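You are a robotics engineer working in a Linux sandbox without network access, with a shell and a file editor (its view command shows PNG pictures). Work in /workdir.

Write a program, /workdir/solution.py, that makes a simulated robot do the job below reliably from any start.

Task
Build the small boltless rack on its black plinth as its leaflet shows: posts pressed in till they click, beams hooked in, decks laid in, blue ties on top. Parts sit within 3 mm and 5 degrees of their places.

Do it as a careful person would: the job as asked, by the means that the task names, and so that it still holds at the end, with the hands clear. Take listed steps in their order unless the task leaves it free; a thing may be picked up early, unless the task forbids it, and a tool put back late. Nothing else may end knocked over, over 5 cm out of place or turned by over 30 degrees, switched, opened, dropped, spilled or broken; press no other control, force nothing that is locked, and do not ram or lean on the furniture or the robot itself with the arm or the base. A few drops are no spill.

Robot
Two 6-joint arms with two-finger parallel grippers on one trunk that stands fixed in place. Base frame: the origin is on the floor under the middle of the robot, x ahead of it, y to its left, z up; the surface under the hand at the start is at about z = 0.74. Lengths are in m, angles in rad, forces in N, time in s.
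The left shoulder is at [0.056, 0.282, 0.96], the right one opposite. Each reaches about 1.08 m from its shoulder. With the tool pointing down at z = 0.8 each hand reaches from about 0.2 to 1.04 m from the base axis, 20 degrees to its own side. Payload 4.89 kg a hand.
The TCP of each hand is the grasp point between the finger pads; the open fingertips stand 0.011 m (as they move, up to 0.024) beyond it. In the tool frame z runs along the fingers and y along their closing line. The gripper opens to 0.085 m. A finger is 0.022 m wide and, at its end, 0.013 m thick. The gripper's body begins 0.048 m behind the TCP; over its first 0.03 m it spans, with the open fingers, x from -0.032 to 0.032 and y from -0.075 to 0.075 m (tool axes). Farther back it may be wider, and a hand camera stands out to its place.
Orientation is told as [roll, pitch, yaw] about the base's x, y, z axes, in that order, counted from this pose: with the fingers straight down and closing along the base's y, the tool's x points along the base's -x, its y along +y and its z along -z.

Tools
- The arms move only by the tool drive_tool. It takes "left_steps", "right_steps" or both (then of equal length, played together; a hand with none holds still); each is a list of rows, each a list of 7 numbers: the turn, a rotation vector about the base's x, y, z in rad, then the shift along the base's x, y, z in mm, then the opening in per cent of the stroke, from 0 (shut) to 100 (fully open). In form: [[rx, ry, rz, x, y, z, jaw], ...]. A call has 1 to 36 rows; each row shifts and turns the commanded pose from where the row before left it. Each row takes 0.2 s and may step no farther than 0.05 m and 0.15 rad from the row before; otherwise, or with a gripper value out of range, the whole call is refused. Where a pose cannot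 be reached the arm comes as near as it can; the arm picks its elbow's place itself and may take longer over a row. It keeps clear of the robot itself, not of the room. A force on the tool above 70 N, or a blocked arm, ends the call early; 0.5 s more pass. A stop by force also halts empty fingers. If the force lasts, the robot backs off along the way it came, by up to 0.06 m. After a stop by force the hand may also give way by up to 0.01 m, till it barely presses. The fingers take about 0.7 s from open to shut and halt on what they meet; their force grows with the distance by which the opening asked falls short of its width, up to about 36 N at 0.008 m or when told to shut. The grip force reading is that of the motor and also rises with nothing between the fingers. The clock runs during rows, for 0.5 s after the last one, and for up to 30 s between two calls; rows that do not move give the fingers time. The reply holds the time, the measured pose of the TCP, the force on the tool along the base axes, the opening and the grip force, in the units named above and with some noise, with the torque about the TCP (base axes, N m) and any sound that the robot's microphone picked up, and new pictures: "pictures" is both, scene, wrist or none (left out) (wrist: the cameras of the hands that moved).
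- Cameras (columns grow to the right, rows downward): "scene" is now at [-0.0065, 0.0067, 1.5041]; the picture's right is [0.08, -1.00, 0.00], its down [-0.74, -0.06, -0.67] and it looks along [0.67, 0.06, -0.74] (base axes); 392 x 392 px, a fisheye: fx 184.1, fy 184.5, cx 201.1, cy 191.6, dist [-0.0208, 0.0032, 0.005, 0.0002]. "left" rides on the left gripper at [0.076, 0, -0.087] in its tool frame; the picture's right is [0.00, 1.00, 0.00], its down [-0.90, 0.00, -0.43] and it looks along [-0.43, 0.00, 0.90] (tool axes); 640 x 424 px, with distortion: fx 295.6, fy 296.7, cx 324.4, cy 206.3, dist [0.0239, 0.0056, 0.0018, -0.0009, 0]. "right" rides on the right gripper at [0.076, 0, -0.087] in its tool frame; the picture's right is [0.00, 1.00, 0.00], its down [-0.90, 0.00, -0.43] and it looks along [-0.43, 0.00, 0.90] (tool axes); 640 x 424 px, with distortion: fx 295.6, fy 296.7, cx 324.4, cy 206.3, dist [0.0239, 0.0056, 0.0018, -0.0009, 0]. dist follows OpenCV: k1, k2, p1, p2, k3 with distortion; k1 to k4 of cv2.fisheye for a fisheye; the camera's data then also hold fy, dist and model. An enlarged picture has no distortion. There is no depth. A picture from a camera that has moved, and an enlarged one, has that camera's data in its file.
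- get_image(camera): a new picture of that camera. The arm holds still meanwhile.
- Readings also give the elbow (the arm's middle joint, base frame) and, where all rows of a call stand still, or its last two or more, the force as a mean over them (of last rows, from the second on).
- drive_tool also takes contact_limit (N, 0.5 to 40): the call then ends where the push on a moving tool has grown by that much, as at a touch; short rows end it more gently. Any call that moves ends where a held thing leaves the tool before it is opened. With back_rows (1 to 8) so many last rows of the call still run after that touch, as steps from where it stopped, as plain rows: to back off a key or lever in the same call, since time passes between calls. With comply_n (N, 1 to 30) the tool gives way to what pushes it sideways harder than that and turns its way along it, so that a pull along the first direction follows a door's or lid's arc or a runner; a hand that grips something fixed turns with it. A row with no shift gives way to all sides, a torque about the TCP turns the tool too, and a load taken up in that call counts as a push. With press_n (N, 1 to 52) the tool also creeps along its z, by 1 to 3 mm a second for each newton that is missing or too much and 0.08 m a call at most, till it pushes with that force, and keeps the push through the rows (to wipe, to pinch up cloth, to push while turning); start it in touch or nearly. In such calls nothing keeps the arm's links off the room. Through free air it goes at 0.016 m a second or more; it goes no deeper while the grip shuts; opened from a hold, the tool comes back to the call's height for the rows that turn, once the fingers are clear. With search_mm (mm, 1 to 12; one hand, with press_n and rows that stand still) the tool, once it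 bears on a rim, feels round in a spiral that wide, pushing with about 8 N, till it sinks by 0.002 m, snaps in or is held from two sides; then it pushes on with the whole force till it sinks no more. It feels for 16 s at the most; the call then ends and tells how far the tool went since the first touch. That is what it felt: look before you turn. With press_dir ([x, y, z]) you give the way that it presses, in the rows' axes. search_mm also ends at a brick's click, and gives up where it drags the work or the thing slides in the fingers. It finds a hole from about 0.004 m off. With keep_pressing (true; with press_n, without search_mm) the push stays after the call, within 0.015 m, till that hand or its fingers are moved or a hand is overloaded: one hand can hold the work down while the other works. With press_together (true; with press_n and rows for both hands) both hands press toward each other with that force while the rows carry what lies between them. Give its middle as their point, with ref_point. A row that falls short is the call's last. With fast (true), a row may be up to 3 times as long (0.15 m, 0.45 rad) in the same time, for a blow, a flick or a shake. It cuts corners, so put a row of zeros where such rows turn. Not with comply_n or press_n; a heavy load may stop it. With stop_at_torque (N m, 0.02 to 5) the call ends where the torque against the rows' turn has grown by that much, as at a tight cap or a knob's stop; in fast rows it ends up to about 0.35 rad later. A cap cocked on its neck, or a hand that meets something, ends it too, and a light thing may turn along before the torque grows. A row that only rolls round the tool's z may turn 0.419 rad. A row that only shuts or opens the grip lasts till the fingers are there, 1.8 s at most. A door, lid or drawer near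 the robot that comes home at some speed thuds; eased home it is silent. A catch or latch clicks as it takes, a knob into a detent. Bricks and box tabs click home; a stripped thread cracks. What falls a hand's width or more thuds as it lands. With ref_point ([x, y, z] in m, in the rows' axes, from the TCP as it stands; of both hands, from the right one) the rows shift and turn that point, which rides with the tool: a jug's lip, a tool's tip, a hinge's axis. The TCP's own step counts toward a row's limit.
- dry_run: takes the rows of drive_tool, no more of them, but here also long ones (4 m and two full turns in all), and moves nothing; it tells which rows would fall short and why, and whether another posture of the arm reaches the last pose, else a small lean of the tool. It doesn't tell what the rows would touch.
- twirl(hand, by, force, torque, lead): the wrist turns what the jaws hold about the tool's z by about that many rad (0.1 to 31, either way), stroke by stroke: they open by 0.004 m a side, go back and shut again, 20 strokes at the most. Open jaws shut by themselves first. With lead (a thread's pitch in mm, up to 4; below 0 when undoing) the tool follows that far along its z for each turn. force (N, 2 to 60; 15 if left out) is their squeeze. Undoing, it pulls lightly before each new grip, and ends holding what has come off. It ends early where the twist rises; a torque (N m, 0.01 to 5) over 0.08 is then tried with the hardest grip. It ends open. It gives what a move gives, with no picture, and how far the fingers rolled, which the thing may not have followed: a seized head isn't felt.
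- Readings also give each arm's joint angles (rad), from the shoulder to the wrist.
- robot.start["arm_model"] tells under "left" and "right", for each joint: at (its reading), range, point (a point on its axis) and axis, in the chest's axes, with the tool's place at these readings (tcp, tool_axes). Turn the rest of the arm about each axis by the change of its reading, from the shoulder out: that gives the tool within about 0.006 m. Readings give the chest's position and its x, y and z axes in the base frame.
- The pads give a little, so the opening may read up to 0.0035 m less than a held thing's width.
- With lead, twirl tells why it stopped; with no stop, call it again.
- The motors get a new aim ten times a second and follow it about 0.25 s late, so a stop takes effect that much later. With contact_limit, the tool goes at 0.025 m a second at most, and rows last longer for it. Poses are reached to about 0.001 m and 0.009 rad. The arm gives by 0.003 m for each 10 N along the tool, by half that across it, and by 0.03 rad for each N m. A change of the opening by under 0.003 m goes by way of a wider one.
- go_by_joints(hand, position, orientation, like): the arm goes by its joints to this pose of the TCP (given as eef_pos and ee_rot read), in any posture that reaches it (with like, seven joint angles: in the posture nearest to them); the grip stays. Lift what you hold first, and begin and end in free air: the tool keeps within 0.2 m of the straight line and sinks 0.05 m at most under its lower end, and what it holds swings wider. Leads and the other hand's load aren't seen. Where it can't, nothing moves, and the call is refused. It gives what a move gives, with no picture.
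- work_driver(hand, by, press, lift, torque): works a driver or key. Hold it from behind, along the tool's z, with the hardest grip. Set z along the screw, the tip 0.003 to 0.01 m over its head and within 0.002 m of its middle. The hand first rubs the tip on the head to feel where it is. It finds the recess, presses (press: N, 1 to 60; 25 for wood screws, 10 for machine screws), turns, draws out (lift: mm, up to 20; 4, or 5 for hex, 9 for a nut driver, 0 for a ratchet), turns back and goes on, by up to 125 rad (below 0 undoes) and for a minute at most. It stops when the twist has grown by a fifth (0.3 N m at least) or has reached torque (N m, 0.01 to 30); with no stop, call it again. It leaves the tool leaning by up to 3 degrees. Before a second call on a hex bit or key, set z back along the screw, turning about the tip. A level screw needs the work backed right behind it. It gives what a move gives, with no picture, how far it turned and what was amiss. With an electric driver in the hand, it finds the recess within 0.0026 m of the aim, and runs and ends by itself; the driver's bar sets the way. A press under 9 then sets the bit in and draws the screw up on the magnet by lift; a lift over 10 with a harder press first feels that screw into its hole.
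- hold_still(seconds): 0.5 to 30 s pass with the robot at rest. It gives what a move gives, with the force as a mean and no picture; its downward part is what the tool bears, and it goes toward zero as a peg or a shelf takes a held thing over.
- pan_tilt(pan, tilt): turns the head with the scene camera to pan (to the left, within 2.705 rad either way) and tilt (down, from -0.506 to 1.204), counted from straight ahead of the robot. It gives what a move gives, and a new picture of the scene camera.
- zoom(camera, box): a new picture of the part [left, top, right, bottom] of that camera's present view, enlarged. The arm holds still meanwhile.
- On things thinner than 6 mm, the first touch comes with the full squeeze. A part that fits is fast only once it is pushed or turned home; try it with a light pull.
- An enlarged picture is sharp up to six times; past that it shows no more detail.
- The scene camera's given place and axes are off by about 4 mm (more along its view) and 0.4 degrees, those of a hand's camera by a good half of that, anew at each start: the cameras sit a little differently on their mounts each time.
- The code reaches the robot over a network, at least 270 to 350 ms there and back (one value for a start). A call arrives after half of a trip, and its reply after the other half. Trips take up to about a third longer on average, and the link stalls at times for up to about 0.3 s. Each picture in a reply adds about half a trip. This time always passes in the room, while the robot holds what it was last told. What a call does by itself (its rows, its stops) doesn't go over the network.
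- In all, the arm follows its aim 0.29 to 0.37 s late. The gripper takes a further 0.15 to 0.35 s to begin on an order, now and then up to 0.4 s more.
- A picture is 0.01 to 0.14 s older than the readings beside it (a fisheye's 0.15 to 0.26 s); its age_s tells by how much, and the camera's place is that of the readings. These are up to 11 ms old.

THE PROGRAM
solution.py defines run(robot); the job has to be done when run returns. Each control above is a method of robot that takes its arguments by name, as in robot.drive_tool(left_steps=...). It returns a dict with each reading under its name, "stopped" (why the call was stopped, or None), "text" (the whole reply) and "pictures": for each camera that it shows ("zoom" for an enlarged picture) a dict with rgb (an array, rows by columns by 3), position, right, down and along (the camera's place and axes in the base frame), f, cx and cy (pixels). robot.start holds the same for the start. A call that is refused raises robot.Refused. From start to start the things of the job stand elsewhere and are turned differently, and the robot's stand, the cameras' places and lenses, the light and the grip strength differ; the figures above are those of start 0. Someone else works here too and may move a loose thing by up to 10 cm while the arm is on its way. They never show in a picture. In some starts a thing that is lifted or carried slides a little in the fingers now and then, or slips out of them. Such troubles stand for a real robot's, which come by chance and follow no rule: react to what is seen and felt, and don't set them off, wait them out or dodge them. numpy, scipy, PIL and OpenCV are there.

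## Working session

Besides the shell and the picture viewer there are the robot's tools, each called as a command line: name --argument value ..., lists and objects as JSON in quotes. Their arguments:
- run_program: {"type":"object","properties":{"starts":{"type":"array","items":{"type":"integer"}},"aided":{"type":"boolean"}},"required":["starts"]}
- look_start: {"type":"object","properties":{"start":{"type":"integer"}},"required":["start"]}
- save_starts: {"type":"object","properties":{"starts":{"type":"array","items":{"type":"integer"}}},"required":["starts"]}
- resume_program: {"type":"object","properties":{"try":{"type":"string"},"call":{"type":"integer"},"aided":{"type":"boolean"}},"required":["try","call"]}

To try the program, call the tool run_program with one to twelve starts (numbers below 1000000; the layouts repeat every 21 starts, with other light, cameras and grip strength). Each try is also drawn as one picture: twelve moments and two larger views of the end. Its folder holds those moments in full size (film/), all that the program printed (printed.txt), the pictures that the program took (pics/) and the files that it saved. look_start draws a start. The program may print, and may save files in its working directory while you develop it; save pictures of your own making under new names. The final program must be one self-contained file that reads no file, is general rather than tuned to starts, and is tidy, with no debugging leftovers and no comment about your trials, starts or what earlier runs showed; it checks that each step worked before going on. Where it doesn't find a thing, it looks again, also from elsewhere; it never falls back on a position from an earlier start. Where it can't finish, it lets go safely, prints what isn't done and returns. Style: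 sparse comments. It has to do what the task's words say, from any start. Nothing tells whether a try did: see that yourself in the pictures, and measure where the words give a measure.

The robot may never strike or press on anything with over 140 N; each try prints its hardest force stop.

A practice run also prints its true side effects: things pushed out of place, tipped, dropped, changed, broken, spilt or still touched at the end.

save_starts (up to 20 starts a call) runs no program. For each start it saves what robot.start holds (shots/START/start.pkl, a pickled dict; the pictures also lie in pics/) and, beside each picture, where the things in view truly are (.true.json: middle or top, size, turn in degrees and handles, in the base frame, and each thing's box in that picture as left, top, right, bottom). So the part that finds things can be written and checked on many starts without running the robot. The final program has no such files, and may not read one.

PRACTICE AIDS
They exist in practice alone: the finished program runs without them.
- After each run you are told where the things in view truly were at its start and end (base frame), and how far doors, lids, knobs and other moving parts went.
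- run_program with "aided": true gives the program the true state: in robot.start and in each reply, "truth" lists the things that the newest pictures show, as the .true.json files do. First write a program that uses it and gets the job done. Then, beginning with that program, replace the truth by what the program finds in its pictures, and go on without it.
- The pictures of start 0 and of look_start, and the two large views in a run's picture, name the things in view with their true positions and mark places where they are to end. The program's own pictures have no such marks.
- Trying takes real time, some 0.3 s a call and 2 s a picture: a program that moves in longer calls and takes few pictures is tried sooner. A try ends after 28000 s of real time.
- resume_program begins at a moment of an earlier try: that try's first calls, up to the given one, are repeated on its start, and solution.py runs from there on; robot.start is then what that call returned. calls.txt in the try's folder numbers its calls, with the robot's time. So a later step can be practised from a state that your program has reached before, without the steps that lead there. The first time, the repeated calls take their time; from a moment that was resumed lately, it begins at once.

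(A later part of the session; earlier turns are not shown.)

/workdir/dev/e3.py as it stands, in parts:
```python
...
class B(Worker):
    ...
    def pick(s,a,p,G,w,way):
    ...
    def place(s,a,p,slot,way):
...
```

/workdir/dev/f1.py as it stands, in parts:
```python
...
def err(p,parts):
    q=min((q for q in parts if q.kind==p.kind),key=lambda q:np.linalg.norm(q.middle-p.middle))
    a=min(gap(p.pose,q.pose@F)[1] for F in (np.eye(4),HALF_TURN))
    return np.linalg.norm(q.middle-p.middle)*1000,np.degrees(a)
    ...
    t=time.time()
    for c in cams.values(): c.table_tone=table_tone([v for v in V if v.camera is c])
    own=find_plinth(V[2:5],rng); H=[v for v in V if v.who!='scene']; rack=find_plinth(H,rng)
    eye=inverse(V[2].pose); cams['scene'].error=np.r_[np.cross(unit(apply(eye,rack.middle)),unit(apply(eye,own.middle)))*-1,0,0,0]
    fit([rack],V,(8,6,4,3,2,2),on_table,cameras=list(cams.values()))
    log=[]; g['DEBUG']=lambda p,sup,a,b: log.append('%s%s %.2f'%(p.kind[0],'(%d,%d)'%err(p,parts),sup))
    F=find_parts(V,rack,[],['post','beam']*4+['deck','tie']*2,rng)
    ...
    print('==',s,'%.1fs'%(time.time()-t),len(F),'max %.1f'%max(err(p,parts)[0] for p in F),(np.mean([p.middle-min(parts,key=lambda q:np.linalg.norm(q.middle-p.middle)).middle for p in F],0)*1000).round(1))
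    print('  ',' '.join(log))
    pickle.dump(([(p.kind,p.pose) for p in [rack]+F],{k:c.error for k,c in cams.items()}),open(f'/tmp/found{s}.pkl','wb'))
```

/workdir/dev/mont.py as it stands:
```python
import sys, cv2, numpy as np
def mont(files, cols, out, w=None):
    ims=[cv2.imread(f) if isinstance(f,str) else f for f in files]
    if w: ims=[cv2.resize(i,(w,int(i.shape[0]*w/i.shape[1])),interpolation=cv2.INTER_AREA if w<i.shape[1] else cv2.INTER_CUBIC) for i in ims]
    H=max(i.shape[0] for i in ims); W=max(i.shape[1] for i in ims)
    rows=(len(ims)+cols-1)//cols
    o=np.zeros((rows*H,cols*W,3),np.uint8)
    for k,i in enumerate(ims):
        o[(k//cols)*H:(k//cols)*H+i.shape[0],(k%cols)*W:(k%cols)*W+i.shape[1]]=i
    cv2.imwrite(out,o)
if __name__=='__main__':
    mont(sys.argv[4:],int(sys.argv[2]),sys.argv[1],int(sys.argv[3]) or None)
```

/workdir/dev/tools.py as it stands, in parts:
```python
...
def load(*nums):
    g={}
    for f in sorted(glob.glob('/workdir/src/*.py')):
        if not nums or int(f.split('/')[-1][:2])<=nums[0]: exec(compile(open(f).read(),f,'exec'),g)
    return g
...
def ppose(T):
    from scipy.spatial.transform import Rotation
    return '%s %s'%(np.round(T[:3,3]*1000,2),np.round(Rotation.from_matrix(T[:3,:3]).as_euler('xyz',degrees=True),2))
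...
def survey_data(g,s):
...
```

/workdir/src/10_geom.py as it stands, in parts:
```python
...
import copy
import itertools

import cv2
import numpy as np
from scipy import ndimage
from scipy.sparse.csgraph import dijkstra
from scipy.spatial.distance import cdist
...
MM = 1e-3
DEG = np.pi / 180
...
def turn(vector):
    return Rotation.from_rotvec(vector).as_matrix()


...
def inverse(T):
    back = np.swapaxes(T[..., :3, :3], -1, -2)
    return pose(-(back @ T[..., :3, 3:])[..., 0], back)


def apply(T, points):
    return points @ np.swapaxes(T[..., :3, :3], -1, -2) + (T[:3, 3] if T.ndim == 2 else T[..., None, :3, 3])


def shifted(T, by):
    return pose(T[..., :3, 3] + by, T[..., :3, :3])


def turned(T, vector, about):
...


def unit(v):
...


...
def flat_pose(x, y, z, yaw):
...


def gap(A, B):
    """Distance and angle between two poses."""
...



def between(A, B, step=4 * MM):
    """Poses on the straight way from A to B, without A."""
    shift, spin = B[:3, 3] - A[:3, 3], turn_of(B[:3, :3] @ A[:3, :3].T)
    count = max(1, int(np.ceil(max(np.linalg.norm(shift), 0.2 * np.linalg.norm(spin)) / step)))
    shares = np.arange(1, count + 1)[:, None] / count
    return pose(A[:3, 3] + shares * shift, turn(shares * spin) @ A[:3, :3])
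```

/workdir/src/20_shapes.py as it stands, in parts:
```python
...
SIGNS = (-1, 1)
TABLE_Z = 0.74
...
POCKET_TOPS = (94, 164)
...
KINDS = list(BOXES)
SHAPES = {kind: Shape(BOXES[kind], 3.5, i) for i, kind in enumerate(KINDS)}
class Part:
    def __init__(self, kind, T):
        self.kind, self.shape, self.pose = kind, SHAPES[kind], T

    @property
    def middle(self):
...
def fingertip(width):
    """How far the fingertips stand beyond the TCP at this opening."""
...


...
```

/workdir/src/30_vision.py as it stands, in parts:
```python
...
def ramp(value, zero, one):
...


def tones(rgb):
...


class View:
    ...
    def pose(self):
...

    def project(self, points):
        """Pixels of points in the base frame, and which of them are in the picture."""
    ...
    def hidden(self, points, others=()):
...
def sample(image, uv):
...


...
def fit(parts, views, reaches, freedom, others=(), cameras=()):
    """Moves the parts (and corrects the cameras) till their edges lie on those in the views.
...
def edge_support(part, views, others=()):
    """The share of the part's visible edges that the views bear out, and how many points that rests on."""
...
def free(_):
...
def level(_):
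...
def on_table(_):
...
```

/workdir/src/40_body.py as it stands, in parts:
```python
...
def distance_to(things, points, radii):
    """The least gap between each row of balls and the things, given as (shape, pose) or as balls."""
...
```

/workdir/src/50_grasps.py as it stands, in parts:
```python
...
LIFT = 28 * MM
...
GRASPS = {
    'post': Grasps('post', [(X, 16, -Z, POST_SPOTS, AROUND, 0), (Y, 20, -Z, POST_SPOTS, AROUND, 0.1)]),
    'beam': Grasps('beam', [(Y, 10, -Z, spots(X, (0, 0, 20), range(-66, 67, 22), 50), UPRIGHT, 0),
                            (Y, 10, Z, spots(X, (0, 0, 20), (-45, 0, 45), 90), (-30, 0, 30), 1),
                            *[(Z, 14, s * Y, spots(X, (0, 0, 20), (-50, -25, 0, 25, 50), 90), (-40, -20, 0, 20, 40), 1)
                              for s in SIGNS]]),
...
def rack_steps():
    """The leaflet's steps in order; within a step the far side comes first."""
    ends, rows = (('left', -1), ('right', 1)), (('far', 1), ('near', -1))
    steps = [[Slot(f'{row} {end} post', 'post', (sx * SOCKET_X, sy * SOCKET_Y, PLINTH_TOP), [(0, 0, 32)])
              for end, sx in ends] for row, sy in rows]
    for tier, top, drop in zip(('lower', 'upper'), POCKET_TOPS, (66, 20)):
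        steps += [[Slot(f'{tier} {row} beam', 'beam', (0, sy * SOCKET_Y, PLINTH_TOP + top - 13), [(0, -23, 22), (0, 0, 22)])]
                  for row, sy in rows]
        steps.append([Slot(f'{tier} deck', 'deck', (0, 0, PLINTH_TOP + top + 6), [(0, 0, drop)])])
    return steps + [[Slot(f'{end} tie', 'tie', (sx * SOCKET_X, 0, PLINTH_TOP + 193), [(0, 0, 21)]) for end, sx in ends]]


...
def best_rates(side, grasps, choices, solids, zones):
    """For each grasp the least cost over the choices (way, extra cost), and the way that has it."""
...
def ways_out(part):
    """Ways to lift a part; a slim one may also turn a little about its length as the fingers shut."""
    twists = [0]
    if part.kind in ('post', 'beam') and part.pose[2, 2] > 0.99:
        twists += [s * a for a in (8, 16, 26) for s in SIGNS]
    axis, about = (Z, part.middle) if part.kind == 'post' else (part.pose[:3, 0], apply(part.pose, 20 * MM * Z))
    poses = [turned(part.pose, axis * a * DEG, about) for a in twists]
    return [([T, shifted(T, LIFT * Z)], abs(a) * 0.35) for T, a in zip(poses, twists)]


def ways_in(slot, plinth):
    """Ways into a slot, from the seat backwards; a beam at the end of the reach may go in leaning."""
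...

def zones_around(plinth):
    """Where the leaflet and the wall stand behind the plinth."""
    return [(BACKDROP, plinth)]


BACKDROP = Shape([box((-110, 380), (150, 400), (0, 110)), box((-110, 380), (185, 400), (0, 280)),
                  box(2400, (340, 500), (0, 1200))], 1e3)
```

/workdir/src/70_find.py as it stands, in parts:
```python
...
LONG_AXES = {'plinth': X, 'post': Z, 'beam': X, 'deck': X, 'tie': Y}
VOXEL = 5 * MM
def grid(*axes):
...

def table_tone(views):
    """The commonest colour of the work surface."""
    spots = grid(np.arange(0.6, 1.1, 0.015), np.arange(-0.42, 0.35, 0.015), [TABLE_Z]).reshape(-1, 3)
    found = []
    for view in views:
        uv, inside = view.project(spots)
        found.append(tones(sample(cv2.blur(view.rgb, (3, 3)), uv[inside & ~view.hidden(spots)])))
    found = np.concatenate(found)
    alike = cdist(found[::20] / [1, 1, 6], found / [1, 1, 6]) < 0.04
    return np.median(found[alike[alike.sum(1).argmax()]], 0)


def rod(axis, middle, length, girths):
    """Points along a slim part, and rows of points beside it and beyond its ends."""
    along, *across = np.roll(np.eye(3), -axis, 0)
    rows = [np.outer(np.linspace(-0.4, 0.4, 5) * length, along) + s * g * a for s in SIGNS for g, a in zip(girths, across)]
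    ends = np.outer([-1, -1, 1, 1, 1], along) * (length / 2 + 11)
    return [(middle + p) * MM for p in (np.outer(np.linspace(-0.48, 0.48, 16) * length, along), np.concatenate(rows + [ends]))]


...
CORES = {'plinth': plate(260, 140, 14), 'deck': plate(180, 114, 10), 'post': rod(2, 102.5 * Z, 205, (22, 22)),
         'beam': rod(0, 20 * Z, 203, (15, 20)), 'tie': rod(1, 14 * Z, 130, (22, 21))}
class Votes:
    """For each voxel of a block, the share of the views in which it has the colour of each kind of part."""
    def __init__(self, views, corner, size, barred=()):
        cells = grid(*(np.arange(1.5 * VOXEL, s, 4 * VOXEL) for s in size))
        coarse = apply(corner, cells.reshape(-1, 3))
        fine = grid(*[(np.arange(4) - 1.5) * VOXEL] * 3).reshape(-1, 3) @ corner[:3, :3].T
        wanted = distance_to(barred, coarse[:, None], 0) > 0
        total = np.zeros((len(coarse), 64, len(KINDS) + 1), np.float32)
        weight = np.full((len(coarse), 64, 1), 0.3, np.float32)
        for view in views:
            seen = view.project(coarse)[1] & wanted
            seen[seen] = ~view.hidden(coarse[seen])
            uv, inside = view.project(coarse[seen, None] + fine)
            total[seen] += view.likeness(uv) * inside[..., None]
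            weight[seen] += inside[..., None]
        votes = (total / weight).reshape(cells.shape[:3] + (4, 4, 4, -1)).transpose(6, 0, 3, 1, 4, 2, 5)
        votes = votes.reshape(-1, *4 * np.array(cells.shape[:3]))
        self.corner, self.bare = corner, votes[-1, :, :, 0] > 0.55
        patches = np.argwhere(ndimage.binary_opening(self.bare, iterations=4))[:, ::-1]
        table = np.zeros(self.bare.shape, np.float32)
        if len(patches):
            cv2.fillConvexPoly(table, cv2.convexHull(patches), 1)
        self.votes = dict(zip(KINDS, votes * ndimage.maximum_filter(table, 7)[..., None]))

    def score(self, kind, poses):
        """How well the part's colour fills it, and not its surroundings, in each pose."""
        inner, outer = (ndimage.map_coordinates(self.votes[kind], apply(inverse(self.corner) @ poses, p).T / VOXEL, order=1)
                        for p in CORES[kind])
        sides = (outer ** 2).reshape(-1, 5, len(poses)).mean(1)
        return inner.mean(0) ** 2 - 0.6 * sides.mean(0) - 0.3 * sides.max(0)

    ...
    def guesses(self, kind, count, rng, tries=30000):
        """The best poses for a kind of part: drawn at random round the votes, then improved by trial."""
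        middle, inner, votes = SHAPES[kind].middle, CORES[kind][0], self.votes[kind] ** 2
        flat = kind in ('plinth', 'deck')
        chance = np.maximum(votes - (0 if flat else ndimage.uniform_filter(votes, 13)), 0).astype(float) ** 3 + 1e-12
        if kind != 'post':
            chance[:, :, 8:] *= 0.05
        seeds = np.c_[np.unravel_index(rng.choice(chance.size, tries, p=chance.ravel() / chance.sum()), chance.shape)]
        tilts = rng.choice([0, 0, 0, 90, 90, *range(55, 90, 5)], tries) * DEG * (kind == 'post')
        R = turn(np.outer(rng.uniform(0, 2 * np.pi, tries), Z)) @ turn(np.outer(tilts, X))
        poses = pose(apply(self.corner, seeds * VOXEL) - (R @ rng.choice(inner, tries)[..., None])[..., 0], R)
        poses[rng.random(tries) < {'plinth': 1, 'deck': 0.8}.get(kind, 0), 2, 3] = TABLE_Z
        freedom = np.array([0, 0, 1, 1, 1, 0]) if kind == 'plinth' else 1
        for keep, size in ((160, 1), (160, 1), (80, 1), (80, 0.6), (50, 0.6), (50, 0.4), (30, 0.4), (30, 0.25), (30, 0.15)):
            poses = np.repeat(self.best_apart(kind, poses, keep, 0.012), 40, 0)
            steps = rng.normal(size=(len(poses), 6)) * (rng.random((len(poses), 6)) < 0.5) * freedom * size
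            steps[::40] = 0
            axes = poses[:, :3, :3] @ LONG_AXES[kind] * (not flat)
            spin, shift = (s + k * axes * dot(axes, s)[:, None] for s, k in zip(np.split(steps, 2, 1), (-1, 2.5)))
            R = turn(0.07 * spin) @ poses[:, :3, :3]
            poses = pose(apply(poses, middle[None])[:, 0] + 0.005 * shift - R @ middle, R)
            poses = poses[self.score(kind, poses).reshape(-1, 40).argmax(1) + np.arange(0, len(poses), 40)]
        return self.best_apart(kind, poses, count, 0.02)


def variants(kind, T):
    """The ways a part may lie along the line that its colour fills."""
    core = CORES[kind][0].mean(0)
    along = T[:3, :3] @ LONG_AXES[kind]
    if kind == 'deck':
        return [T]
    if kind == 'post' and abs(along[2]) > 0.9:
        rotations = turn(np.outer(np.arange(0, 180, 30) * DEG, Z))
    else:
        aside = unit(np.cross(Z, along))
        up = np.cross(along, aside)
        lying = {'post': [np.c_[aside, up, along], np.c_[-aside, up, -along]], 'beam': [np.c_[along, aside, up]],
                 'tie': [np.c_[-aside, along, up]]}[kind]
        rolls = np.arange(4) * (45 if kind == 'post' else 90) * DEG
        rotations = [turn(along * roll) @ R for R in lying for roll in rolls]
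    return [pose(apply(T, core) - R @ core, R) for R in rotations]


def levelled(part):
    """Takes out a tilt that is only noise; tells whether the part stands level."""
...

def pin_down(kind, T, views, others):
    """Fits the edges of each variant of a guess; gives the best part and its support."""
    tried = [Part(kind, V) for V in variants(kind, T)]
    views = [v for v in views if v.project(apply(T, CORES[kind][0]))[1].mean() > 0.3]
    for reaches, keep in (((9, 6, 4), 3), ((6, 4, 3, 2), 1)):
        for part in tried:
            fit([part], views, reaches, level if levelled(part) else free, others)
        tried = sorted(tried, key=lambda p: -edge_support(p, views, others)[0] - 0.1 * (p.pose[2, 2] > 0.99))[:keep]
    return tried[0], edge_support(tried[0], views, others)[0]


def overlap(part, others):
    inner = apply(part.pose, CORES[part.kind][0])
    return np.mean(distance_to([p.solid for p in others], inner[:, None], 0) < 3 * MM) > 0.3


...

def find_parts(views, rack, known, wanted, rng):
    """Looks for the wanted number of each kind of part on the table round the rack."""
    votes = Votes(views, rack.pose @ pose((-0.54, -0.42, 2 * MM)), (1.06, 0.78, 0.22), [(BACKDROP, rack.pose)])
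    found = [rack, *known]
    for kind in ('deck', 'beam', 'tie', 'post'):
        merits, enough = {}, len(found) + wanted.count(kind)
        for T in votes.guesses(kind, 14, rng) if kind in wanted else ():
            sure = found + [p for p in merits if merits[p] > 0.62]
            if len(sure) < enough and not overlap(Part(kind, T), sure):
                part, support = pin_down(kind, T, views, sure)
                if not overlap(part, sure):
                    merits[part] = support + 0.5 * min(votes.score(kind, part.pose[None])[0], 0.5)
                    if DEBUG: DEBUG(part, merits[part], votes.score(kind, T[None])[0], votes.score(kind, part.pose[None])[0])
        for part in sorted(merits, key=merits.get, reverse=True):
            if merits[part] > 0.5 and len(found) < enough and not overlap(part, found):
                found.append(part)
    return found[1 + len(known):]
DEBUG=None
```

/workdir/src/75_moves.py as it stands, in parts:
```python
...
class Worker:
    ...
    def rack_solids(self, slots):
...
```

View /workdir/dev/m.png

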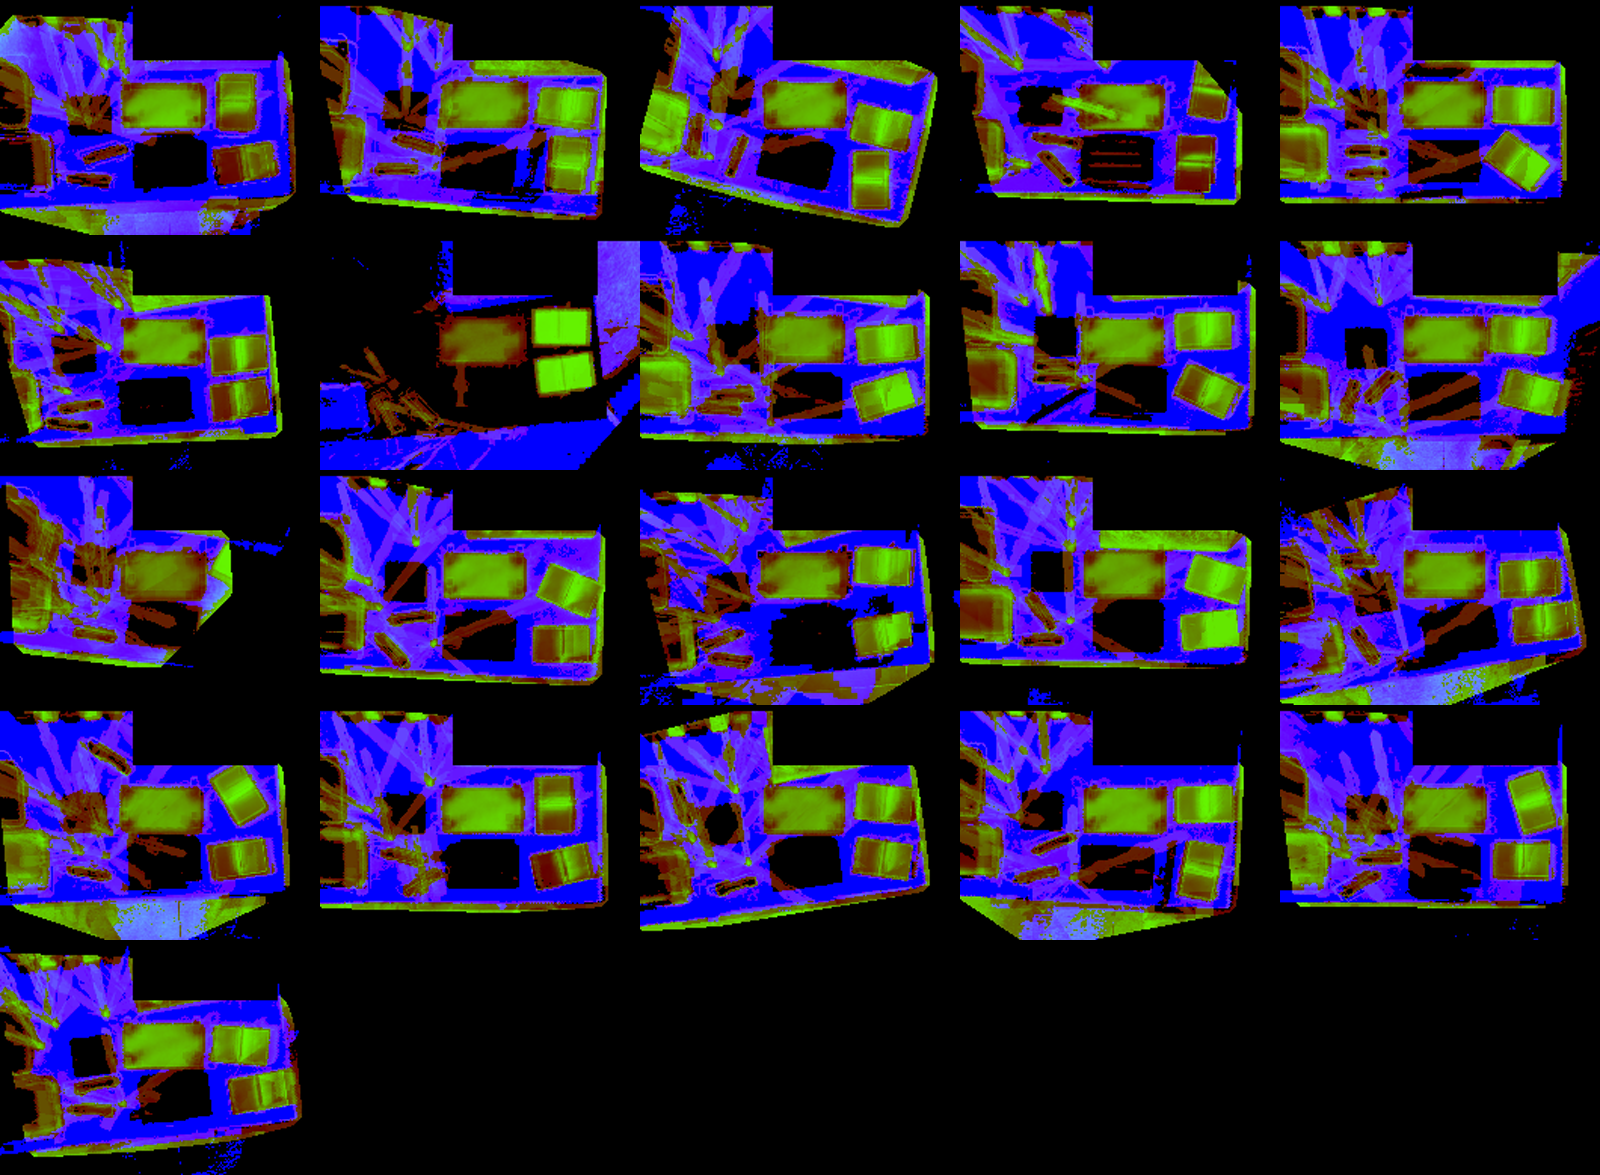

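```bash
cd /workdir; python3 - <<'E'
s=open('src/70_find.py').read()
a=s.index("        patches = np.argwhere"); b=s.index("    def score(self")
s=s[:a]+"        self.votes = dict(zip(KINDS, votes))\n\n"+s[b:]
a=s.index("def table_tone"); b=s.index("def rod(")
s=s[:a]+'''def table_tone(views, centre):
    """The warmest of the common pale colours round this spot of the work surface."""
    spots = centre + grid(np.arange(-0.24, 0.24, 0.012), np.arange(-0.24, 0.24, 0.012), [0]).reshape(-1, 3)
    found = []
    for view in views:
        uv, inside = view.project(spots)
        found.append(tones(sample(cv2.blur(view.rgb, (3, 3)), uv[inside & ~view.hidden(spots)])))
    found = np.concatenate(found)
    trials = found[::len(found) // 400 + 1]
    alike = cdist(trials / [1, 1, 8], found / [1, 1, 8]) < 0.03
    coolness = trials[:, 1] - trials[:, 0]
    counts = alike.sum(1) * ramp(coolness, -0.6, -0.45) * np.exp(-7 * np.maximum(coolness, -0.35))
    return np.median(found[alike[counts.argmax()]], 0)


'''+s[b:]
s=s.replace('''        rotations = turn(np.outer(np.arange(0, 180, 30) * DEG, Z))
    else:
        aside = unit(np.cross(Z, along))
        up = np.cross(along, aside)
        lying = {'post': [np.c_[aside, up, along], np.c_[-aside, up, -along]], 'beam': [np.c_[along, aside, up]],
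                 'tie': [np.c_[-aside, along, up]]}[kind]
        rolls = np.arange(4) * (45 if kind == 'post' else 90) * DEG
        rotations = [turn(along * roll) @ R for R in lying for roll in rolls]
    return [pose(apply(T, core) - R @ core, R) for R in rotations]
''','''        return [flat_pose(*apply(T, core)[:2], TABLE_Z + 4 * MM, yaw * DEG) for yaw in range(0, 180, 30)]
    aside = unit(np.cross(Z, along))
    up = np.cross(along, aside)
    lying = {'post': [np.c_[aside, up, along], np.c_[-aside, up, -along]], 'beam': [np.c_[along, aside, up]],
             'tie': [np.c_[-aside, along, up]]}[kind]
    rolls = np.arange(4) * (45 if kind == 'post' else 90) * DEG
    return [pose(apply(T, core) - R @ core, R) for R in (turn(along * roll) @ R for R in lying for roll in rolls)]
''')
s=s.replace('''def overlap(''','''def contrast(part, views, others):
    """How much more the part has its colour than what is seen on either side of it."""
    inner, found = apply(part.pose, CORES[part.kind][0]), [np.zeros(12)]
    for view in views:
        aside = unit(np.cross(part.pose[:3, :3] @ LONG_AXES[part.kind], inner - view.pose[:3, 3]))
        uv, inside = view.project(inner + np.multiply.outer([0, -1, 1], aside * (0.125 if part.kind == 'deck' else 0.021)))
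        likeness = view.likeness(uv)[..., KINDS.index(part.kind)]
        found.append((likeness[0] - 0.8 * likeness[1:].max(0))[inside.all(0) & ~view.hidden(inner, others)])
    return np.concatenate(found).mean()


def overlap(''')
s=s[:s.index("        merits, enough =")]+'''        merits, enough = {}, len(found) + wanted.count(kind)
        guesses = [Part(kind, T) for T in votes.guesses(kind, 30, rng)] if kind in wanted else []
        for guess in sorted(guesses, key=lambda p: -contrast(p, views, found) - votes.score(kind, p.pose[None])[0])[:9]:
            sure = found + [p for p in merits if merits[p] > 0.55]
            if len(sure) < enough and not overlap(guess, sure):
                part, support = pin_down(kind, guess.pose, views, sure)
                if not overlap(part, sure):
                    merits[part] = support + 0.4 * min(contrast(part, views, sure), 0.5)
                    if DEBUG: DEBUG(part, merits[part], contrast(part, views, sure), votes.score(kind, part.pose[None])[0])
        for part in sorted(merits, key=merits.get, reverse=True):
            if merits[part] > 0.42 and len(found) < enough and not overlap(part, found):
                found.append(part)
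    return found[1 + len(known):]
DEBUG=None
'''
s=s.replace("((160, 1), (160, 1), (80, 1), (80, 0.6), (50, 0.6), (50, 0.4), (30, 0.4), (30, 0.25), (30, 0.15))","zip((200, 160, 120, 80, 80, 60, 60, 40, 40), (1, 1, 1, 0.6, 0.6, 0.4, 0.4, 0.25, 0.15))")
open('src/70_find.py','w').write(s)
s=open('dev/f1.py').read()
s=s.replace("table_tone([v for v in V if v.camera is c])","table_tone([v for v in V if v.camera is c],np.array([0.82,0,0.74]))")
s=s.replace("'%s%s %.2f'%(p.kind[0],'(%d,%d)'%err(p,parts),sup)","'%s%s %.2f/%.2f'%(p.kind[0],'(%d,%d)'%err(p,parts),sup,a)").replace("' '.join(log)","' '.join(l for l in log if float(l.split()[1][:4])<0.7)")
s=s.replace("    own=find","    print([(c.table_tone*100).round().astype(int).tolist() for c in cams.values()],end=' ')\n    own=find")
open('dev/f1.py','w').write(s)
E
cd dev;python3 f1.py $(seq 21 31) > /tmp/a & python3 f1.py $(seq 32 41) >/tmp/b; wait; cat /tmp/a /tmp/b
```

```text
[[8, -19, 464], [10, -18, 463], [7, -18, 457]] == 21 29.9s 12 max 2.1 [0.4 0.5 0.6]
   b(1,0) 0.66/0.41 p(1,0) 0.56/0.59 p(0,0) 0.64/0.70 p(1,0) 0.67/0.52 p(1,0) 0.69/0.59
[[7, -17, 483], [8, -15, 479], [5, -15, 482]] == 22 26.8s 12 max 2.5 [-0.9  0.1  1.2]
   b(1,0) 0.69/0.62 t(1,0) 0.65/0.86 t(1,0) 0.66/0.81 p(2,0) 0.60/0.82 p(3,0) 0.66/0.69 p(2,0) 0.65/0.59
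[[7, -13, 492], [11, -16, 475], [11, -17, 473]] == 23 26.2s 12 max 2.7 [ 1.  -0.4  0.8]
   t(1,1) 0.60/0.78 p(1,0) 0.62/0.59 p(1,1) 0.69/0.50 p(0,1) 0.65/0.54
[[5, -10, 471], [6, -14, 465], [12, -18, 473]] == 24 25.2s 12 max 1.6 [-0.2  0.8  0. ]
   b(1,0) 0.69/0.60 t(1,0) 0.69/0.72 p(1,0) 0.63/0.55
[[4, -16, 473], [7, -17, 461], [5, -17, 474]] == 25 23.3s 12 max 3.1 [-0.7 -1.   1.4]
   b(2,0) 0.68/0.62 p(1,0) 0.63/0.75 p(1,1) 0.69/0.54
[[1, -10, 464], [-4, -1, 459], [2, -5, 462]] == 26 23.1s 12 max 2.1 [-0.5 -0.2  0.7]
   t(0,0) 0.65/0.70
[[5, -18, 445], [8, -20, 460], [8, -17, 442]] == 27 29.4s 12 max 12.3 [-1.1  0.7  1.5]
   d(2,0) 0.60/0.29 d(2,0) 0.68/0.28 b(1,0) 0.68/0.79 b(1,0) 0.68/0.63 b(1,0) 0.66/0.61 t(0,0) 0.64/0.75 t(1,0) 0.61/0.67 p(1,0) 0.68/0.70 p(0,2) 0.68/0.77 p(9,2) 0.49/0.50 p(0,0) 0.59/0.59 p(110,97) 0.40/0.51 p(101,89) 0.37/0.51 p(110,115) 0.38/0.47 p(132,53) 0.25/0.41 p(91,121) 0.30/0.38
[[5, -8, 468], [2, -6, 460], [7, -9, 465]] == 28 28.0s 12 max 2.3 [-0.1 -0.1  0.8]
   t(4,0) 0.66/0.80 t(4,0) 0.59/0.71 p(0,1) 0.62/0.72 p(0,0) 0.63/0.68 p(1,2) 0.60/0.57 p(2,0) 0.51/0.34 p(456,91) 0.47/0.29 p(410,102) 0.44/0.23 p(385,90) 0.45/0.21 p(399,100) 0.35/0.29 p(379,106) 0.33/0.27
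[[3, -11, 461], [1, -9, 468], [3, -11, 463]] == 29 18.9s 12 max 2.7 [-0.1 -0.4  1. ]
   p(1,1) 0.65/0.70 p(1,0) 0.66/0.65 p(1,95) 0.65/0.76 p(1,0) 0.68/0.64
[[8, -18, 451], [10, -16, 469], [13, -17, 465]] == 30 18.6s 12 max 2.5 [-0.4 -0.2  1. ]
   b(1,0) 0.68/0.54 p(1,1) 0.66/0.66 p(0,0) 0.66/0.62
[[12, -24, 468], [13, -26, 478], [10, -23, 482]] == 31 18.5s 12 max 3.4 [ 0.1 -0.   1.5]
   d(2,0) 0.61/0.35 t(1,0) 0.65/0.80 t(2,0) 0.63/0.70 p(1,0) 0.66/0.64 p(1,0) 0.65/0.56 p(0,5) 0.57/0.46 p(0,0) 0.58/0.54
[[10, -18, 460], [11, -18, 470], [6, -15, 457]] == 32 28.9s 12 max 2.4 [ 0.9 -0.1  0.8]
   b(2,0) 0.67/0.47 b(2,0) 0.62/0.38 b(2,0) 0.60/0.40 t(1,0) 0.67/0.82 t(1,0) 0.68/0.80 p(1,0) 0.60/0.60 p(1,0) 0.62/0.55 p(1,0) 0.57/0.51
[[4, -11, 462], [6, -15, 444], [1, -12, 442]] == 33 26.1s 12 max 2.3 [-0.5 -0.2  1.4]
   b(2,0) 0.68/0.65 b(2,0) 0.67/0.48 t(0,0) 0.61/0.72 p(1,0) 0.68/0.74 p(1,0) 0.62/0.61
[[-2, -8, 473], [3, -11, 457], [3, -13, 464]] == 34 26.1s 12 max 2.3 [0.1 0.5 1. ]
   p(1,2) 0.69/0.70 p(0,0) 0.67/0.65
[[5, -16, 462], [7, -17, 434], [7, -16, 448]] == 35 23.0s 12 max 2.7 [-0.4  0.3  1. ]
   b(1,0) 0.66/0.47 t(1,0) 0.67/0.78 t(1,0) 0.68/0.74 p(1,0) 0.60/0.76 p(0,0) 0.65/0.72 p(1,1) 0.62/0.68 p(1,0) 0.67/0.65
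[[3, -10, 483], [7, -8, 480], [4, -10, 471]] == 36 24.4s 12 max 2.4 [-0.4 -0.5  1.2]
   b(2,0) 0.68/0.56 t(1,0) 0.68/0.82 p(2,0) 0.58/0.57 p(1,0) 0.62/0.52 p(1,0) 0.61/0.41 p(2,1) 0.64/0.65
[[5, -14, 453], [8, -17, 443], [3, -13, 443]] == 37 26.7s 12 max 8.6 [1.  0.8 0.5]
   b(1,0) 0.66/0.56 t(10,0) 0.53/0.66 t(50,0) 0.42/0.54 t(95,5) 0.20/0.33
[[4, -15, 467], [3, -15, 453], [3, -12, 461]] == 38 26.2s 12 max 2.0 [-1.2 -0.2  0.4]
   b(0,0) 0.68/0.47 b(0,0) 0.65/0.42 b(0,0) 0.67/0.40 p(1,1) 0.67/0.67 p(2,34) 0.50/0.58 p(1,0) 0.66/0.64 p(4,2) 0.60/0.63
[[11, -18, 474], [5, -16, 473], [13, -19, 464]] == 39 20.5s 12 max 2.0 [1.  0.4 0.5]
   p(1,0) 0.69/0.78
[[1, -11, 483], [0, -9, 493], [2, -11, 493]] == 40 21.8s 12 max 2.8 [-0.8 -0.2  1.3]
   b(0,1) 0.68/0.71 b(1,0) 0.67/0.62 t(0,0) 0.68/0.88 p(2,1) 0.53/0.52 p(1,0) 0.62/0.55 p(2,0) 0.54/0.60 p(1,1) 0.59/0.38 p(393,90) 0.20/0.16 p(444,8) 0.16/0.09 p(195,108) 0.17/0.13 p(423,10) 0.14/0.14 p(705,76) 0.15/0.12
[[6, -11, 459], [6, -12, 460], [10, -13, 459]] == 41 22.1s 12 max 1.8 [ 0.7 -0.3  0.8]
   b(1,0) 0.69/0.53 b(2,0) 0.68/0.44 p(4,1) 0.65/0.62 p(1,0) 0.62/0.51
```

```bash
cd /workdir; python3 - <<'E'
s=open('src/70_find.py').read()
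a=s.index("def pin_down"); b=s.index("def contrast")
s=s[:a]+'''def best_fit(kind, poses, views, reaches, freedom, others, keep=1):
    """Fits the edges from each of these poses; gives the parts that the views bear out best."""
    tried = [Part(kind, T) for T in poses]
    for part in tried:
        fit([part], views, reaches, freedom, others)
    return sorted(tried, key=lambda p: -edge_support(p, views, others)[0] - 0.1 * (p.pose[2, 2] > 0.99))[:keep]


def resting(part):
    return on_table(part) if part.kind == 'plinth' else level(part) if levelled(part) else free(part)


def pin_down(guess, views, others):
    """The exact pose of a part that has been found roughly."""
    kind, others = guess.kind, [p for p in others if p is not guess]
    views = [v for v in views if v.project(apply(guess.pose, CORES[kind][0]))[1].mean() > 0.3]
    rough = best_fit(kind, variants(kind, guess.pose), views, (9, 6, 4), resting, others, 3)
    part = best_fit(kind, [p.pose for p in rough], views, (6, 4, 3), resting, others)[0]
    along = part.pose[:3, :3] @ LONG_AXES[kind]
    nearby = [shifted(part.pose, s * 9 * MM * along) for s in (0, -1, 1)]
    nearby += [turned(part.pose, s * 25 * DEG * along, part.middle) for s in SIGNS if kind == 'post']
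    return best_fit(kind, nearby, views, (5, 4, 3, 2), resting, others)[0]


'''+s[b:]
s=s.replace("part, support = pin_down(kind, guess.pose, views, sure)","part = pin_down(guess, views, sure)")
s=s.replace("merits[part] = support + ","merits[part] = edge_support(part, views, sure)[0] + ")
s=s.replace("                    if DEBUG: DEBUG(part, merits[part], contrast(part, views, sure), votes.score(kind, part.pose[None])[0])\n","").replace("DEBUG=None\n","")
s=s.replace('''def find_parts(views, rack, known, wanted, rng):
    """Looks for the wanted number of each kind of part on the table round the rack."""
    votes = Votes(views, rack.pose @ pose((-0.54, -0.42, 2 * MM)), (1.06, 0.78, 0.22), [(BACKDROP, rack.pose)])
    found = [rack, *known]
''','''def find_parts(views, votes, known, wanted, rng):
    """Looks for the wanted kinds of part, apart from those that are known."""
    found = list(known)
''').replace("return found[1 + len(known):]","return found[len(known):]")
open('src/70_find.py','w').write(s)

s=open('src/50_grasps.py').read()
s=s.replace("PLINTH_TOP), [(0, 0, 32)])","PLINTH_TOP), [(0, -8, 44), (0, 0, 28)])")
s=s.replace("zip(('lower', 'upper'), POCKET_TOPS, (66, 20))","zip(('lower', 'upper'), POCKET_TOPS, ((112, 70, 14), (44, 14)))")
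s=s.replace("[(0, -23, 22), (0, 0, 22)])]","\n                        [(0, -40, 24), (0, -20, 20), (0, 0, 18)])]").replace(", \n",",\n")
s=s.replace("[(0, 0, drop)])])","[(0, 0, h) for h in drop])])")
s=s.replace("[(0, 0, 21)]) for end","[(0, 0, 32), (0, 0, 17)])\n                     for end")
s=s.replace('''    if part.kind in ('post', 'beam') and part.pose[2, 2] > 0.99:
        twists += [s * a for a in (8, 16, 26) for s in SIGNS]
    axis, about = (Z, part.middle) if part.kind == 'post' else (part.pose[:3, 0], apply(part.pose, 20 * MM * Z))
''','''    if part.kind != 'deck' and part.pose[2, 2] > 0.99:
        twists += [s * a for a in (8, 16, 26) for s in SIGNS]
    axis, about = (part.pose[:3, 0], apply(part.pose, 20 * MM * Z)) if part.kind == 'beam' else (Z, part.middle)
''')
s=s.replace("a slim one may also turn a little about its length as the fingers shut","a slim one may also turn a little as the fingers shut")
s=s[:s.index("def zones_around")]+s[s.index("BACKDROP = "):]
open('src/50_grasps.py','w').write(s)
E
cat > src/78_plan.py <<'E'


# ---------------------------------------------------------------- choosing what to move

Transfer = namedtuple('Transfer', 'cost arm part grasp width way_out way_in slot')
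STEPS = rack_steps()
SLOTS = [slot for step in STEPS for slot in step]
HOPELESS = 25


def blocked(kind, way, others):
    """Whether a part would run into one of the others along this way."""
    poses = np.concatenate([between(A, B, 8 * MM) for A, B in zip(way, way[1:])])
    return distance_to([p.solid for p in others], apply(poses, CORES[kind][0]), 0).min() < 2 * MM


class Planner(Worker):
    def rates(self, part, ways, built, loose):
        """For each arm, the costs and ways of all grasps at one end of a transfer."""
        others = [p for p in loose if p is not part]
        ways = [(way, extra + HOPELESS * blocked(part.kind, way, others)) for way, extra in ways]
        solids = self.rack_solids(built) + [p.solid for p in others]
        return [best_rates(arm.side, GRASPS[part.kind], ways, solids, self.zones) for arm in self.rig.arms]

    def cheapest(self, part, picks, places, slot=None):
        grasps = GRASPS[part.kind]
        costs = np.array([pick[0] + place[0] for pick, place in zip(picks, places)]) + grasps.costs + part.shunned
        a, i = np.unravel_index(costs.argmin(), costs.shape)
        return Transfer(min(costs[a, i], HOPELESS), self.rig.arms[a], part, grasps.poses[i], grasps.widths[i],
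                        picks[a][1][i], places[a][1][i], slot)

    def state_before(self, slot):
        """What will be built, and what of other kinds will still lie about, when it is this slot's turn."""
        step = next(step for step in STEPS if slot in step)
        later = {s.kind for s in SLOTS[SLOTS.index(slot):]} - {slot.kind}
        return {*self.built, *SLOTS[:SLOTS.index(step[0])]}, [p for p in self.loose if p.kind in later]

    def later_costs(self, parts, slots):
        """What it will cost to bring each of the parts to each of the slots."""
        costs = np.zeros((len(parts), len(slots)))
        for j, slot in enumerate(slots):
            state = self.state_before(slot)
            places = self.rates(parts[0], ways_in(slot, self.rack.pose), *state)
            for i, part in enumerate(parts):
                costs[i, j] = self.cheapest(part, self.rates(part, ways_out(part), *state), places).cost
        return costs

    def next_transfer(self, step):
        """The best part and slot to begin with, bearing in mind the rest of that kind."""
        parts = [p for p in self.loose if p.kind == step[0].kind]
        slots = [s for s in SLOTS if s.kind == step[0].kind and s not in self.built]
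        later = self.later_costs(parts, slots) if len(parts) > 1 else np.zeros((1, len(slots)))
        options = []
        for i, part in enumerate(parts):
            picks = self.rates(part, ways_out(part), self.built, self.loose)
            for slot in step:
                transfer = self.cheapest(part, picks, self.rates(part, ways_in(slot, self.rack.pose), self.built, self.loose), slot)
                rest = np.delete(np.delete(later, i, 0), slots.index(slot), 1)
                options.append((0.9 * transfer.cost + rest[linear_sum_assignment(rest)].sum() + 99 * (transfer.cost == HOPELESS), transfer))
        return min(options, key=lambda option: option[0])[1]

    def pick_cost(self, part, built, loose):
        return min(HOPELESS, *(np.min(costs + GRASPS[part.kind].costs) for costs, _ in self.rates(part, ways_out(part), built, loose)))

    def shut_in(self, step):
        """Parts of other kinds that this step would put out of reach."""
        return [p for p in self.loose if p.kind != step[0].kind and np.linalg.norm(p.middle - self.rack.middle) < 0.33 and
                self.pick_cost(p, self.built + step, []) > 9 > self.pick_cost(p, self.built, []) - 3]

    def free_spots(self, kind):
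        """Poses in which a part of this kind can rest on bare table, the handiest first."""
        room = ndimage.distance_transform_edt(self.votes.bare) * VOXEL
        cells = np.argwhere(room > 0.02)
        cells = cells[self.rng.integers(len(cells), size=4000)] if len(cells) else cells
        rest = pose((0, 0.1, 0.01), turn(90 * DEG * X)) if kind == 'post' else np.eye(4)
        poses = pose(apply(self.votes.corner, np.c_[cells, 0 * cells[:, 0]] * VOXEL) * [1, 1, 0] + TABLE_Z * Z,
                     turn(np.outer(self.rng.uniform(0, 2 * np.pi, len(cells)), Z))) @ rest
        under = apply(inverse(self.votes.corner) @ poses, SHAPES[kind].points[::9]).T[:2] / VOXEL
        poses = poses[ndimage.map_coordinates(room, under, order=1).min(0) > 0.009]
        poses = poses[distance_to([p.solid for p in self.loose], apply(poses, CORES[kind][0]), 0) > 0.025]
        return poses[np.argsort(poses[:, 0, 3] + self.rng.uniform(0, 0.3, len(poses)))]

    def detour(self, part):
        """A transfer to a free spot from which the part can be built in; None if there is none."""
        slots = [s for s in SLOTS if s.kind == part.kind and s not in self.built][:2]
        picks = self.rates(part, ways_out(part), self.built, self.loose)
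        onward = [(self.state_before(s), self.rates(part, ways_in(s, self.rack.pose), *self.state_before(s))) for s in slots]
        best, least = None, HOPELESS
        for T in self.free_spots(part.kind)[:40]:
            way = [([T, shifted(T, LIFT * Z)], 0)]
            transfer = self.cheapest(part, picks, self.rates(part, way, self.built, self.loose))
            if transfer.cost < least:
                moved = Part(part.kind, T)
                cost = transfer.cost + min(self.cheapest(moved, self.rates(part, way, *state), places).cost for state, places in onward)
                if cost < least:
                    best, least = transfer, cost
        return best
E
python3 - <<'E'
s=open('/workdir/src/10_geom.py').read()
s=s.replace("import itertools\n","import itertools\nfrom collections import namedtuple\n").replace("from scipy.sparse","from scipy.optimize import linear_sum_assignment\nfrom scipy.sparse").replace("\n\n\n\ndef between","\n\n\ndef between")
open('/workdir/src/10_geom.py','w').write(s)
s=open('/workdir/src/20_shapes.py').read()
s=s.replace("        self.kind, self.shape, self.pose = kind, SHAPES[kind], T\n","        self.kind, self.shape, self.pose = kind, SHAPES[kind], T\n        self.shunned = 0.0\n")
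open('/workdir/src/20_shapes.py','w').write(s)
E
cat > dev/p1.py <<'E'
from tools import *
g=load(78); globals().update(g)
from types import SimpleNamespace as NS
def desc(t):
    G=t.grasp; p=G[:3,3]+G[:3,2]*(fingertip(t.width)-0.009)
    tw=np.degrees(gap(t.way_out[0],t.part.pose)[1]); lean=np.degrees(np.arccos(min(1,t.way_in[0][2,2])))
    return '%s%.1f'%(t.arm.name[0].upper(),t.cost)+(' tw%d'%(tw+.5) if tw>1 else '')+(' ln%d'%(lean+.5) if lean>1 else '')
def planner(s):
    V,cams,parts,tr=survey_data(g,s); V=V[4:]; F,E=pickle.load(open(f'/tmp/found{s}.pkl','rb')); F=[Part(*f) for f in F]
    for k,c in cams.items(): c.table_tone=table_tone([v for v in V if v.camera is c],np.array([0.82,0,0.74])); c.error=E[k]
    w=object.__new__(Planner); w.rig=NS(arms=[NS(name='left',side=1),NS(name='right',side=-1)]); w.rng=np.random.default_rng(0)
    w.rack=F[0]; w.loose=F[1:]; w.built=[]; w.unseen=False
    w.votes=Votes(V, w.rack.pose @ pose((-0.54, -0.42, 2 * MM)), (1.06, 0.78, 0.02), [(BACKDROP, w.rack.pose)])
    return w
if __name__=='__main__':
  for s in map(int,sys.argv[1:]):
    w=planner(s); t0=time.time(); out=[]
    for step in STEPS:
        for p in w.shut_in(step):
            d=w.detour(p); out.append('RESCUE %s %s'%(p.kind,d and desc(d)))
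            if d: p.pose=d.way_in[0]
        for _ in step:
            op=[q for q in step if q not in w.built]; t=w.next_transfer(op)
            if t.cost>12:
                d=w.detour(t.part); out.append('DETOUR(%.1f) %s'%(t.cost,d and desc(d)))
                if d: t.part.pose=d.way_in[0]; t=w.next_transfer(op)
            out.append(''.join(x[0] for x in t.slot.name.split())+' '+desc(t)); w.built.append(t.slot); w.loose.remove(t.part)
    print('L%d %.0fs'%(s%21,time.time()-t0),' | '.join(out),flush=True)
E
cd dev; timeout 570 python3 p1.py 21 22 23 24 25 > /tmp/a & timeout 570 python3 p1.py 29 35 36 37 38 >/tmp/b; wait; cat /tmp/a /tmp/b
```

```text
L0 44s frp R0.9 | flp L0.7 | nrp L3.1 | nlp L0.2 | lfb R3.6 ln8 | lnb R0.3 | ld R0.5 | ufb R2.8 ln4 | unb R0.3 | ud R0.3 | lt L0.8 | rt R0.6
L1 37s frp R0.1 | flp L1.2 | nlp L1.8 | nrp R0.6 | lfb R3.0 ln8 | lnb R0.2 | ld R0.2 | ufb R4.2 ln8 | unb R0.3 | ud R0.0 | lt R0.8 | rt R0.5
L2 39s flp R0.4 | frp R0.2 | nlp L0.6 | nrp R0.1 | lfb R2.9 ln4 | lnb R0.6 | ld R0.2 | ufb R3.7 ln8 | unb R0.3 | ud R0.0 | lt R0.5 | rt R0.4
L3 53s flp L2.5 | frp R0.1 | nrp L0.1 | nlp L1.7 | lfb L0.3 | lnb L0.5 | ld L0.1 | ufb R0.4 | unb L0.1 | ud L0.1 | lt L0.4 | rt L0.3
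L4 41s flp R0.3 | frp R0.1 | RESCUE beam R7.8 tw16 | nlp L0.1 | nrp R0.0 | lfb R2.2 ln4 | lnb R0.7 | ld R0.1 | ufb R1.5 | unb L4.9 | ud R0.0 | lt R0.7 | rt R0.5
L8 48s flp L0.3 | frp R0.1 | nlp L0.7 | DETOUR(25.0) None | nrp L25.0 | lfb R2.1 ln4 | lnb R0.7 | ld R0.0 | ufb R1.1 | unb R0.3 | ud R0.0 | rt R2.9 | lt L0.5
L14 37s flp L0.7 | frp R0.5 | nlp L0.9 | nrp R0.1 | lfb R1.9 | lnb R0.6 | ld R0.0 | ufb R0.9 | unb R0.3 | ud R0.0 | lt L7.6 tw16 | rt R0.3
L15 52s RESCUE tie None | flp L0.2 | frp R0.1 | nrp L0.2 | nlp L0.0 | lfb L3.7 ln8 | lnb L0.6 | ld R0.5 | ufb R1.9 | unb R0.3 | ud L0.3 | lt L0.5 | DETOUR(25.0) None | rt L25.0
L16 43s frp R0.3 | flp L0.3 | nrp L0.9 | nlp L0.1 | lfb R3.2 ln4 | lnb R1.0 | ld R0.2 | ufb R2.3 ln4 | unb R0.3 | ud R0.0 | lt L0.9 | rt R0.6
L17 31s frp R0.4 | flp L2.0 | nlp L0.3 | nrp R0.1 | lfb R4.1 ln8 | lnb R0.7 | ld R0.4 | ufb R3.1 ln4 | unb R0.3 | ud R0.4 | lt L1.9 | rt R0.5
```

```bash
cd /workdir/dev; cat > p2.py <<'E'
from p1 import *
for s,kind in ((29,'post'),(36,'tie'),(35,'tie'),(25,'beam')):
    w=planner(s)
    for p in w.loose:
        if p.kind!=kind: continue
        out=[]
        for loose in (w.loose,[]):
            for a,(c,ways) in zip('LR',w.rates(p,ways_out(p),[],loose)):
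                c=c+GRASPS[kind].costs; i=c.argmin(); T=ways[i][0]@GRASPS[kind].poses[i]
                out.append('%s %.1f n%d tilt%d tw%d'%(a,c[i],(c<25).sum(),np.degrees(np.arccos(-T[2,2])),np.degrees(gap(ways[i][0],p.pose)[1])))
        print(s,ppose(p.pose),(inverse(w.rack.pose)@p.pose)[:3,3],out)
    print(len(w.free_spots(kind)), w.free_spots(kind)[:5,:3,3])
E
python3 p2.py
```

```text
29 [997.15 271.25 739.61] [-0.  0. 79.] [-0.326  0.133 -0.   ] ['L 0.2 n30 tilt30 tw0', 'R inf n0 tilt120 tw0', 'L 0.2 n36 tilt30 tw0', 'R inf n0 tilt120 tw0']/workdir/dev/p2.py:10: RuntimeWarning: invalid value encountered in arccos
  out.append('%s %.1f n%d tilt%d tw%d'%(a,c[i],(c<25).sum(),np.degrees(np.arccos(-T[2,2])),np.degrees(gap(ways[i][0],p.pose)[1])))
Traceback (most recent call last):
  File "/workdir/dev/p2.py", line 10, in <module>
    out.append('%s %.1f n%d tilt%d tw%d'%(a,c[i],(c<25).sum(),np.degrees(np.arccos(-T[2,2])),np.degrees(gap(ways[i][0],p.pose)[1])))
               ~~~~~~~~~~~~~~~~~~~~~~~~~^~~~~~~~~~~~~~~~~~~~~~~~~~~~~~~~~~~~~~~~~~~~~~~~~~~~~~~~~~~~~~~~~~~~~~~~~~~~~~~~~~~~~~~~~~~
ValueError: cannot convert float NaN to integer
```

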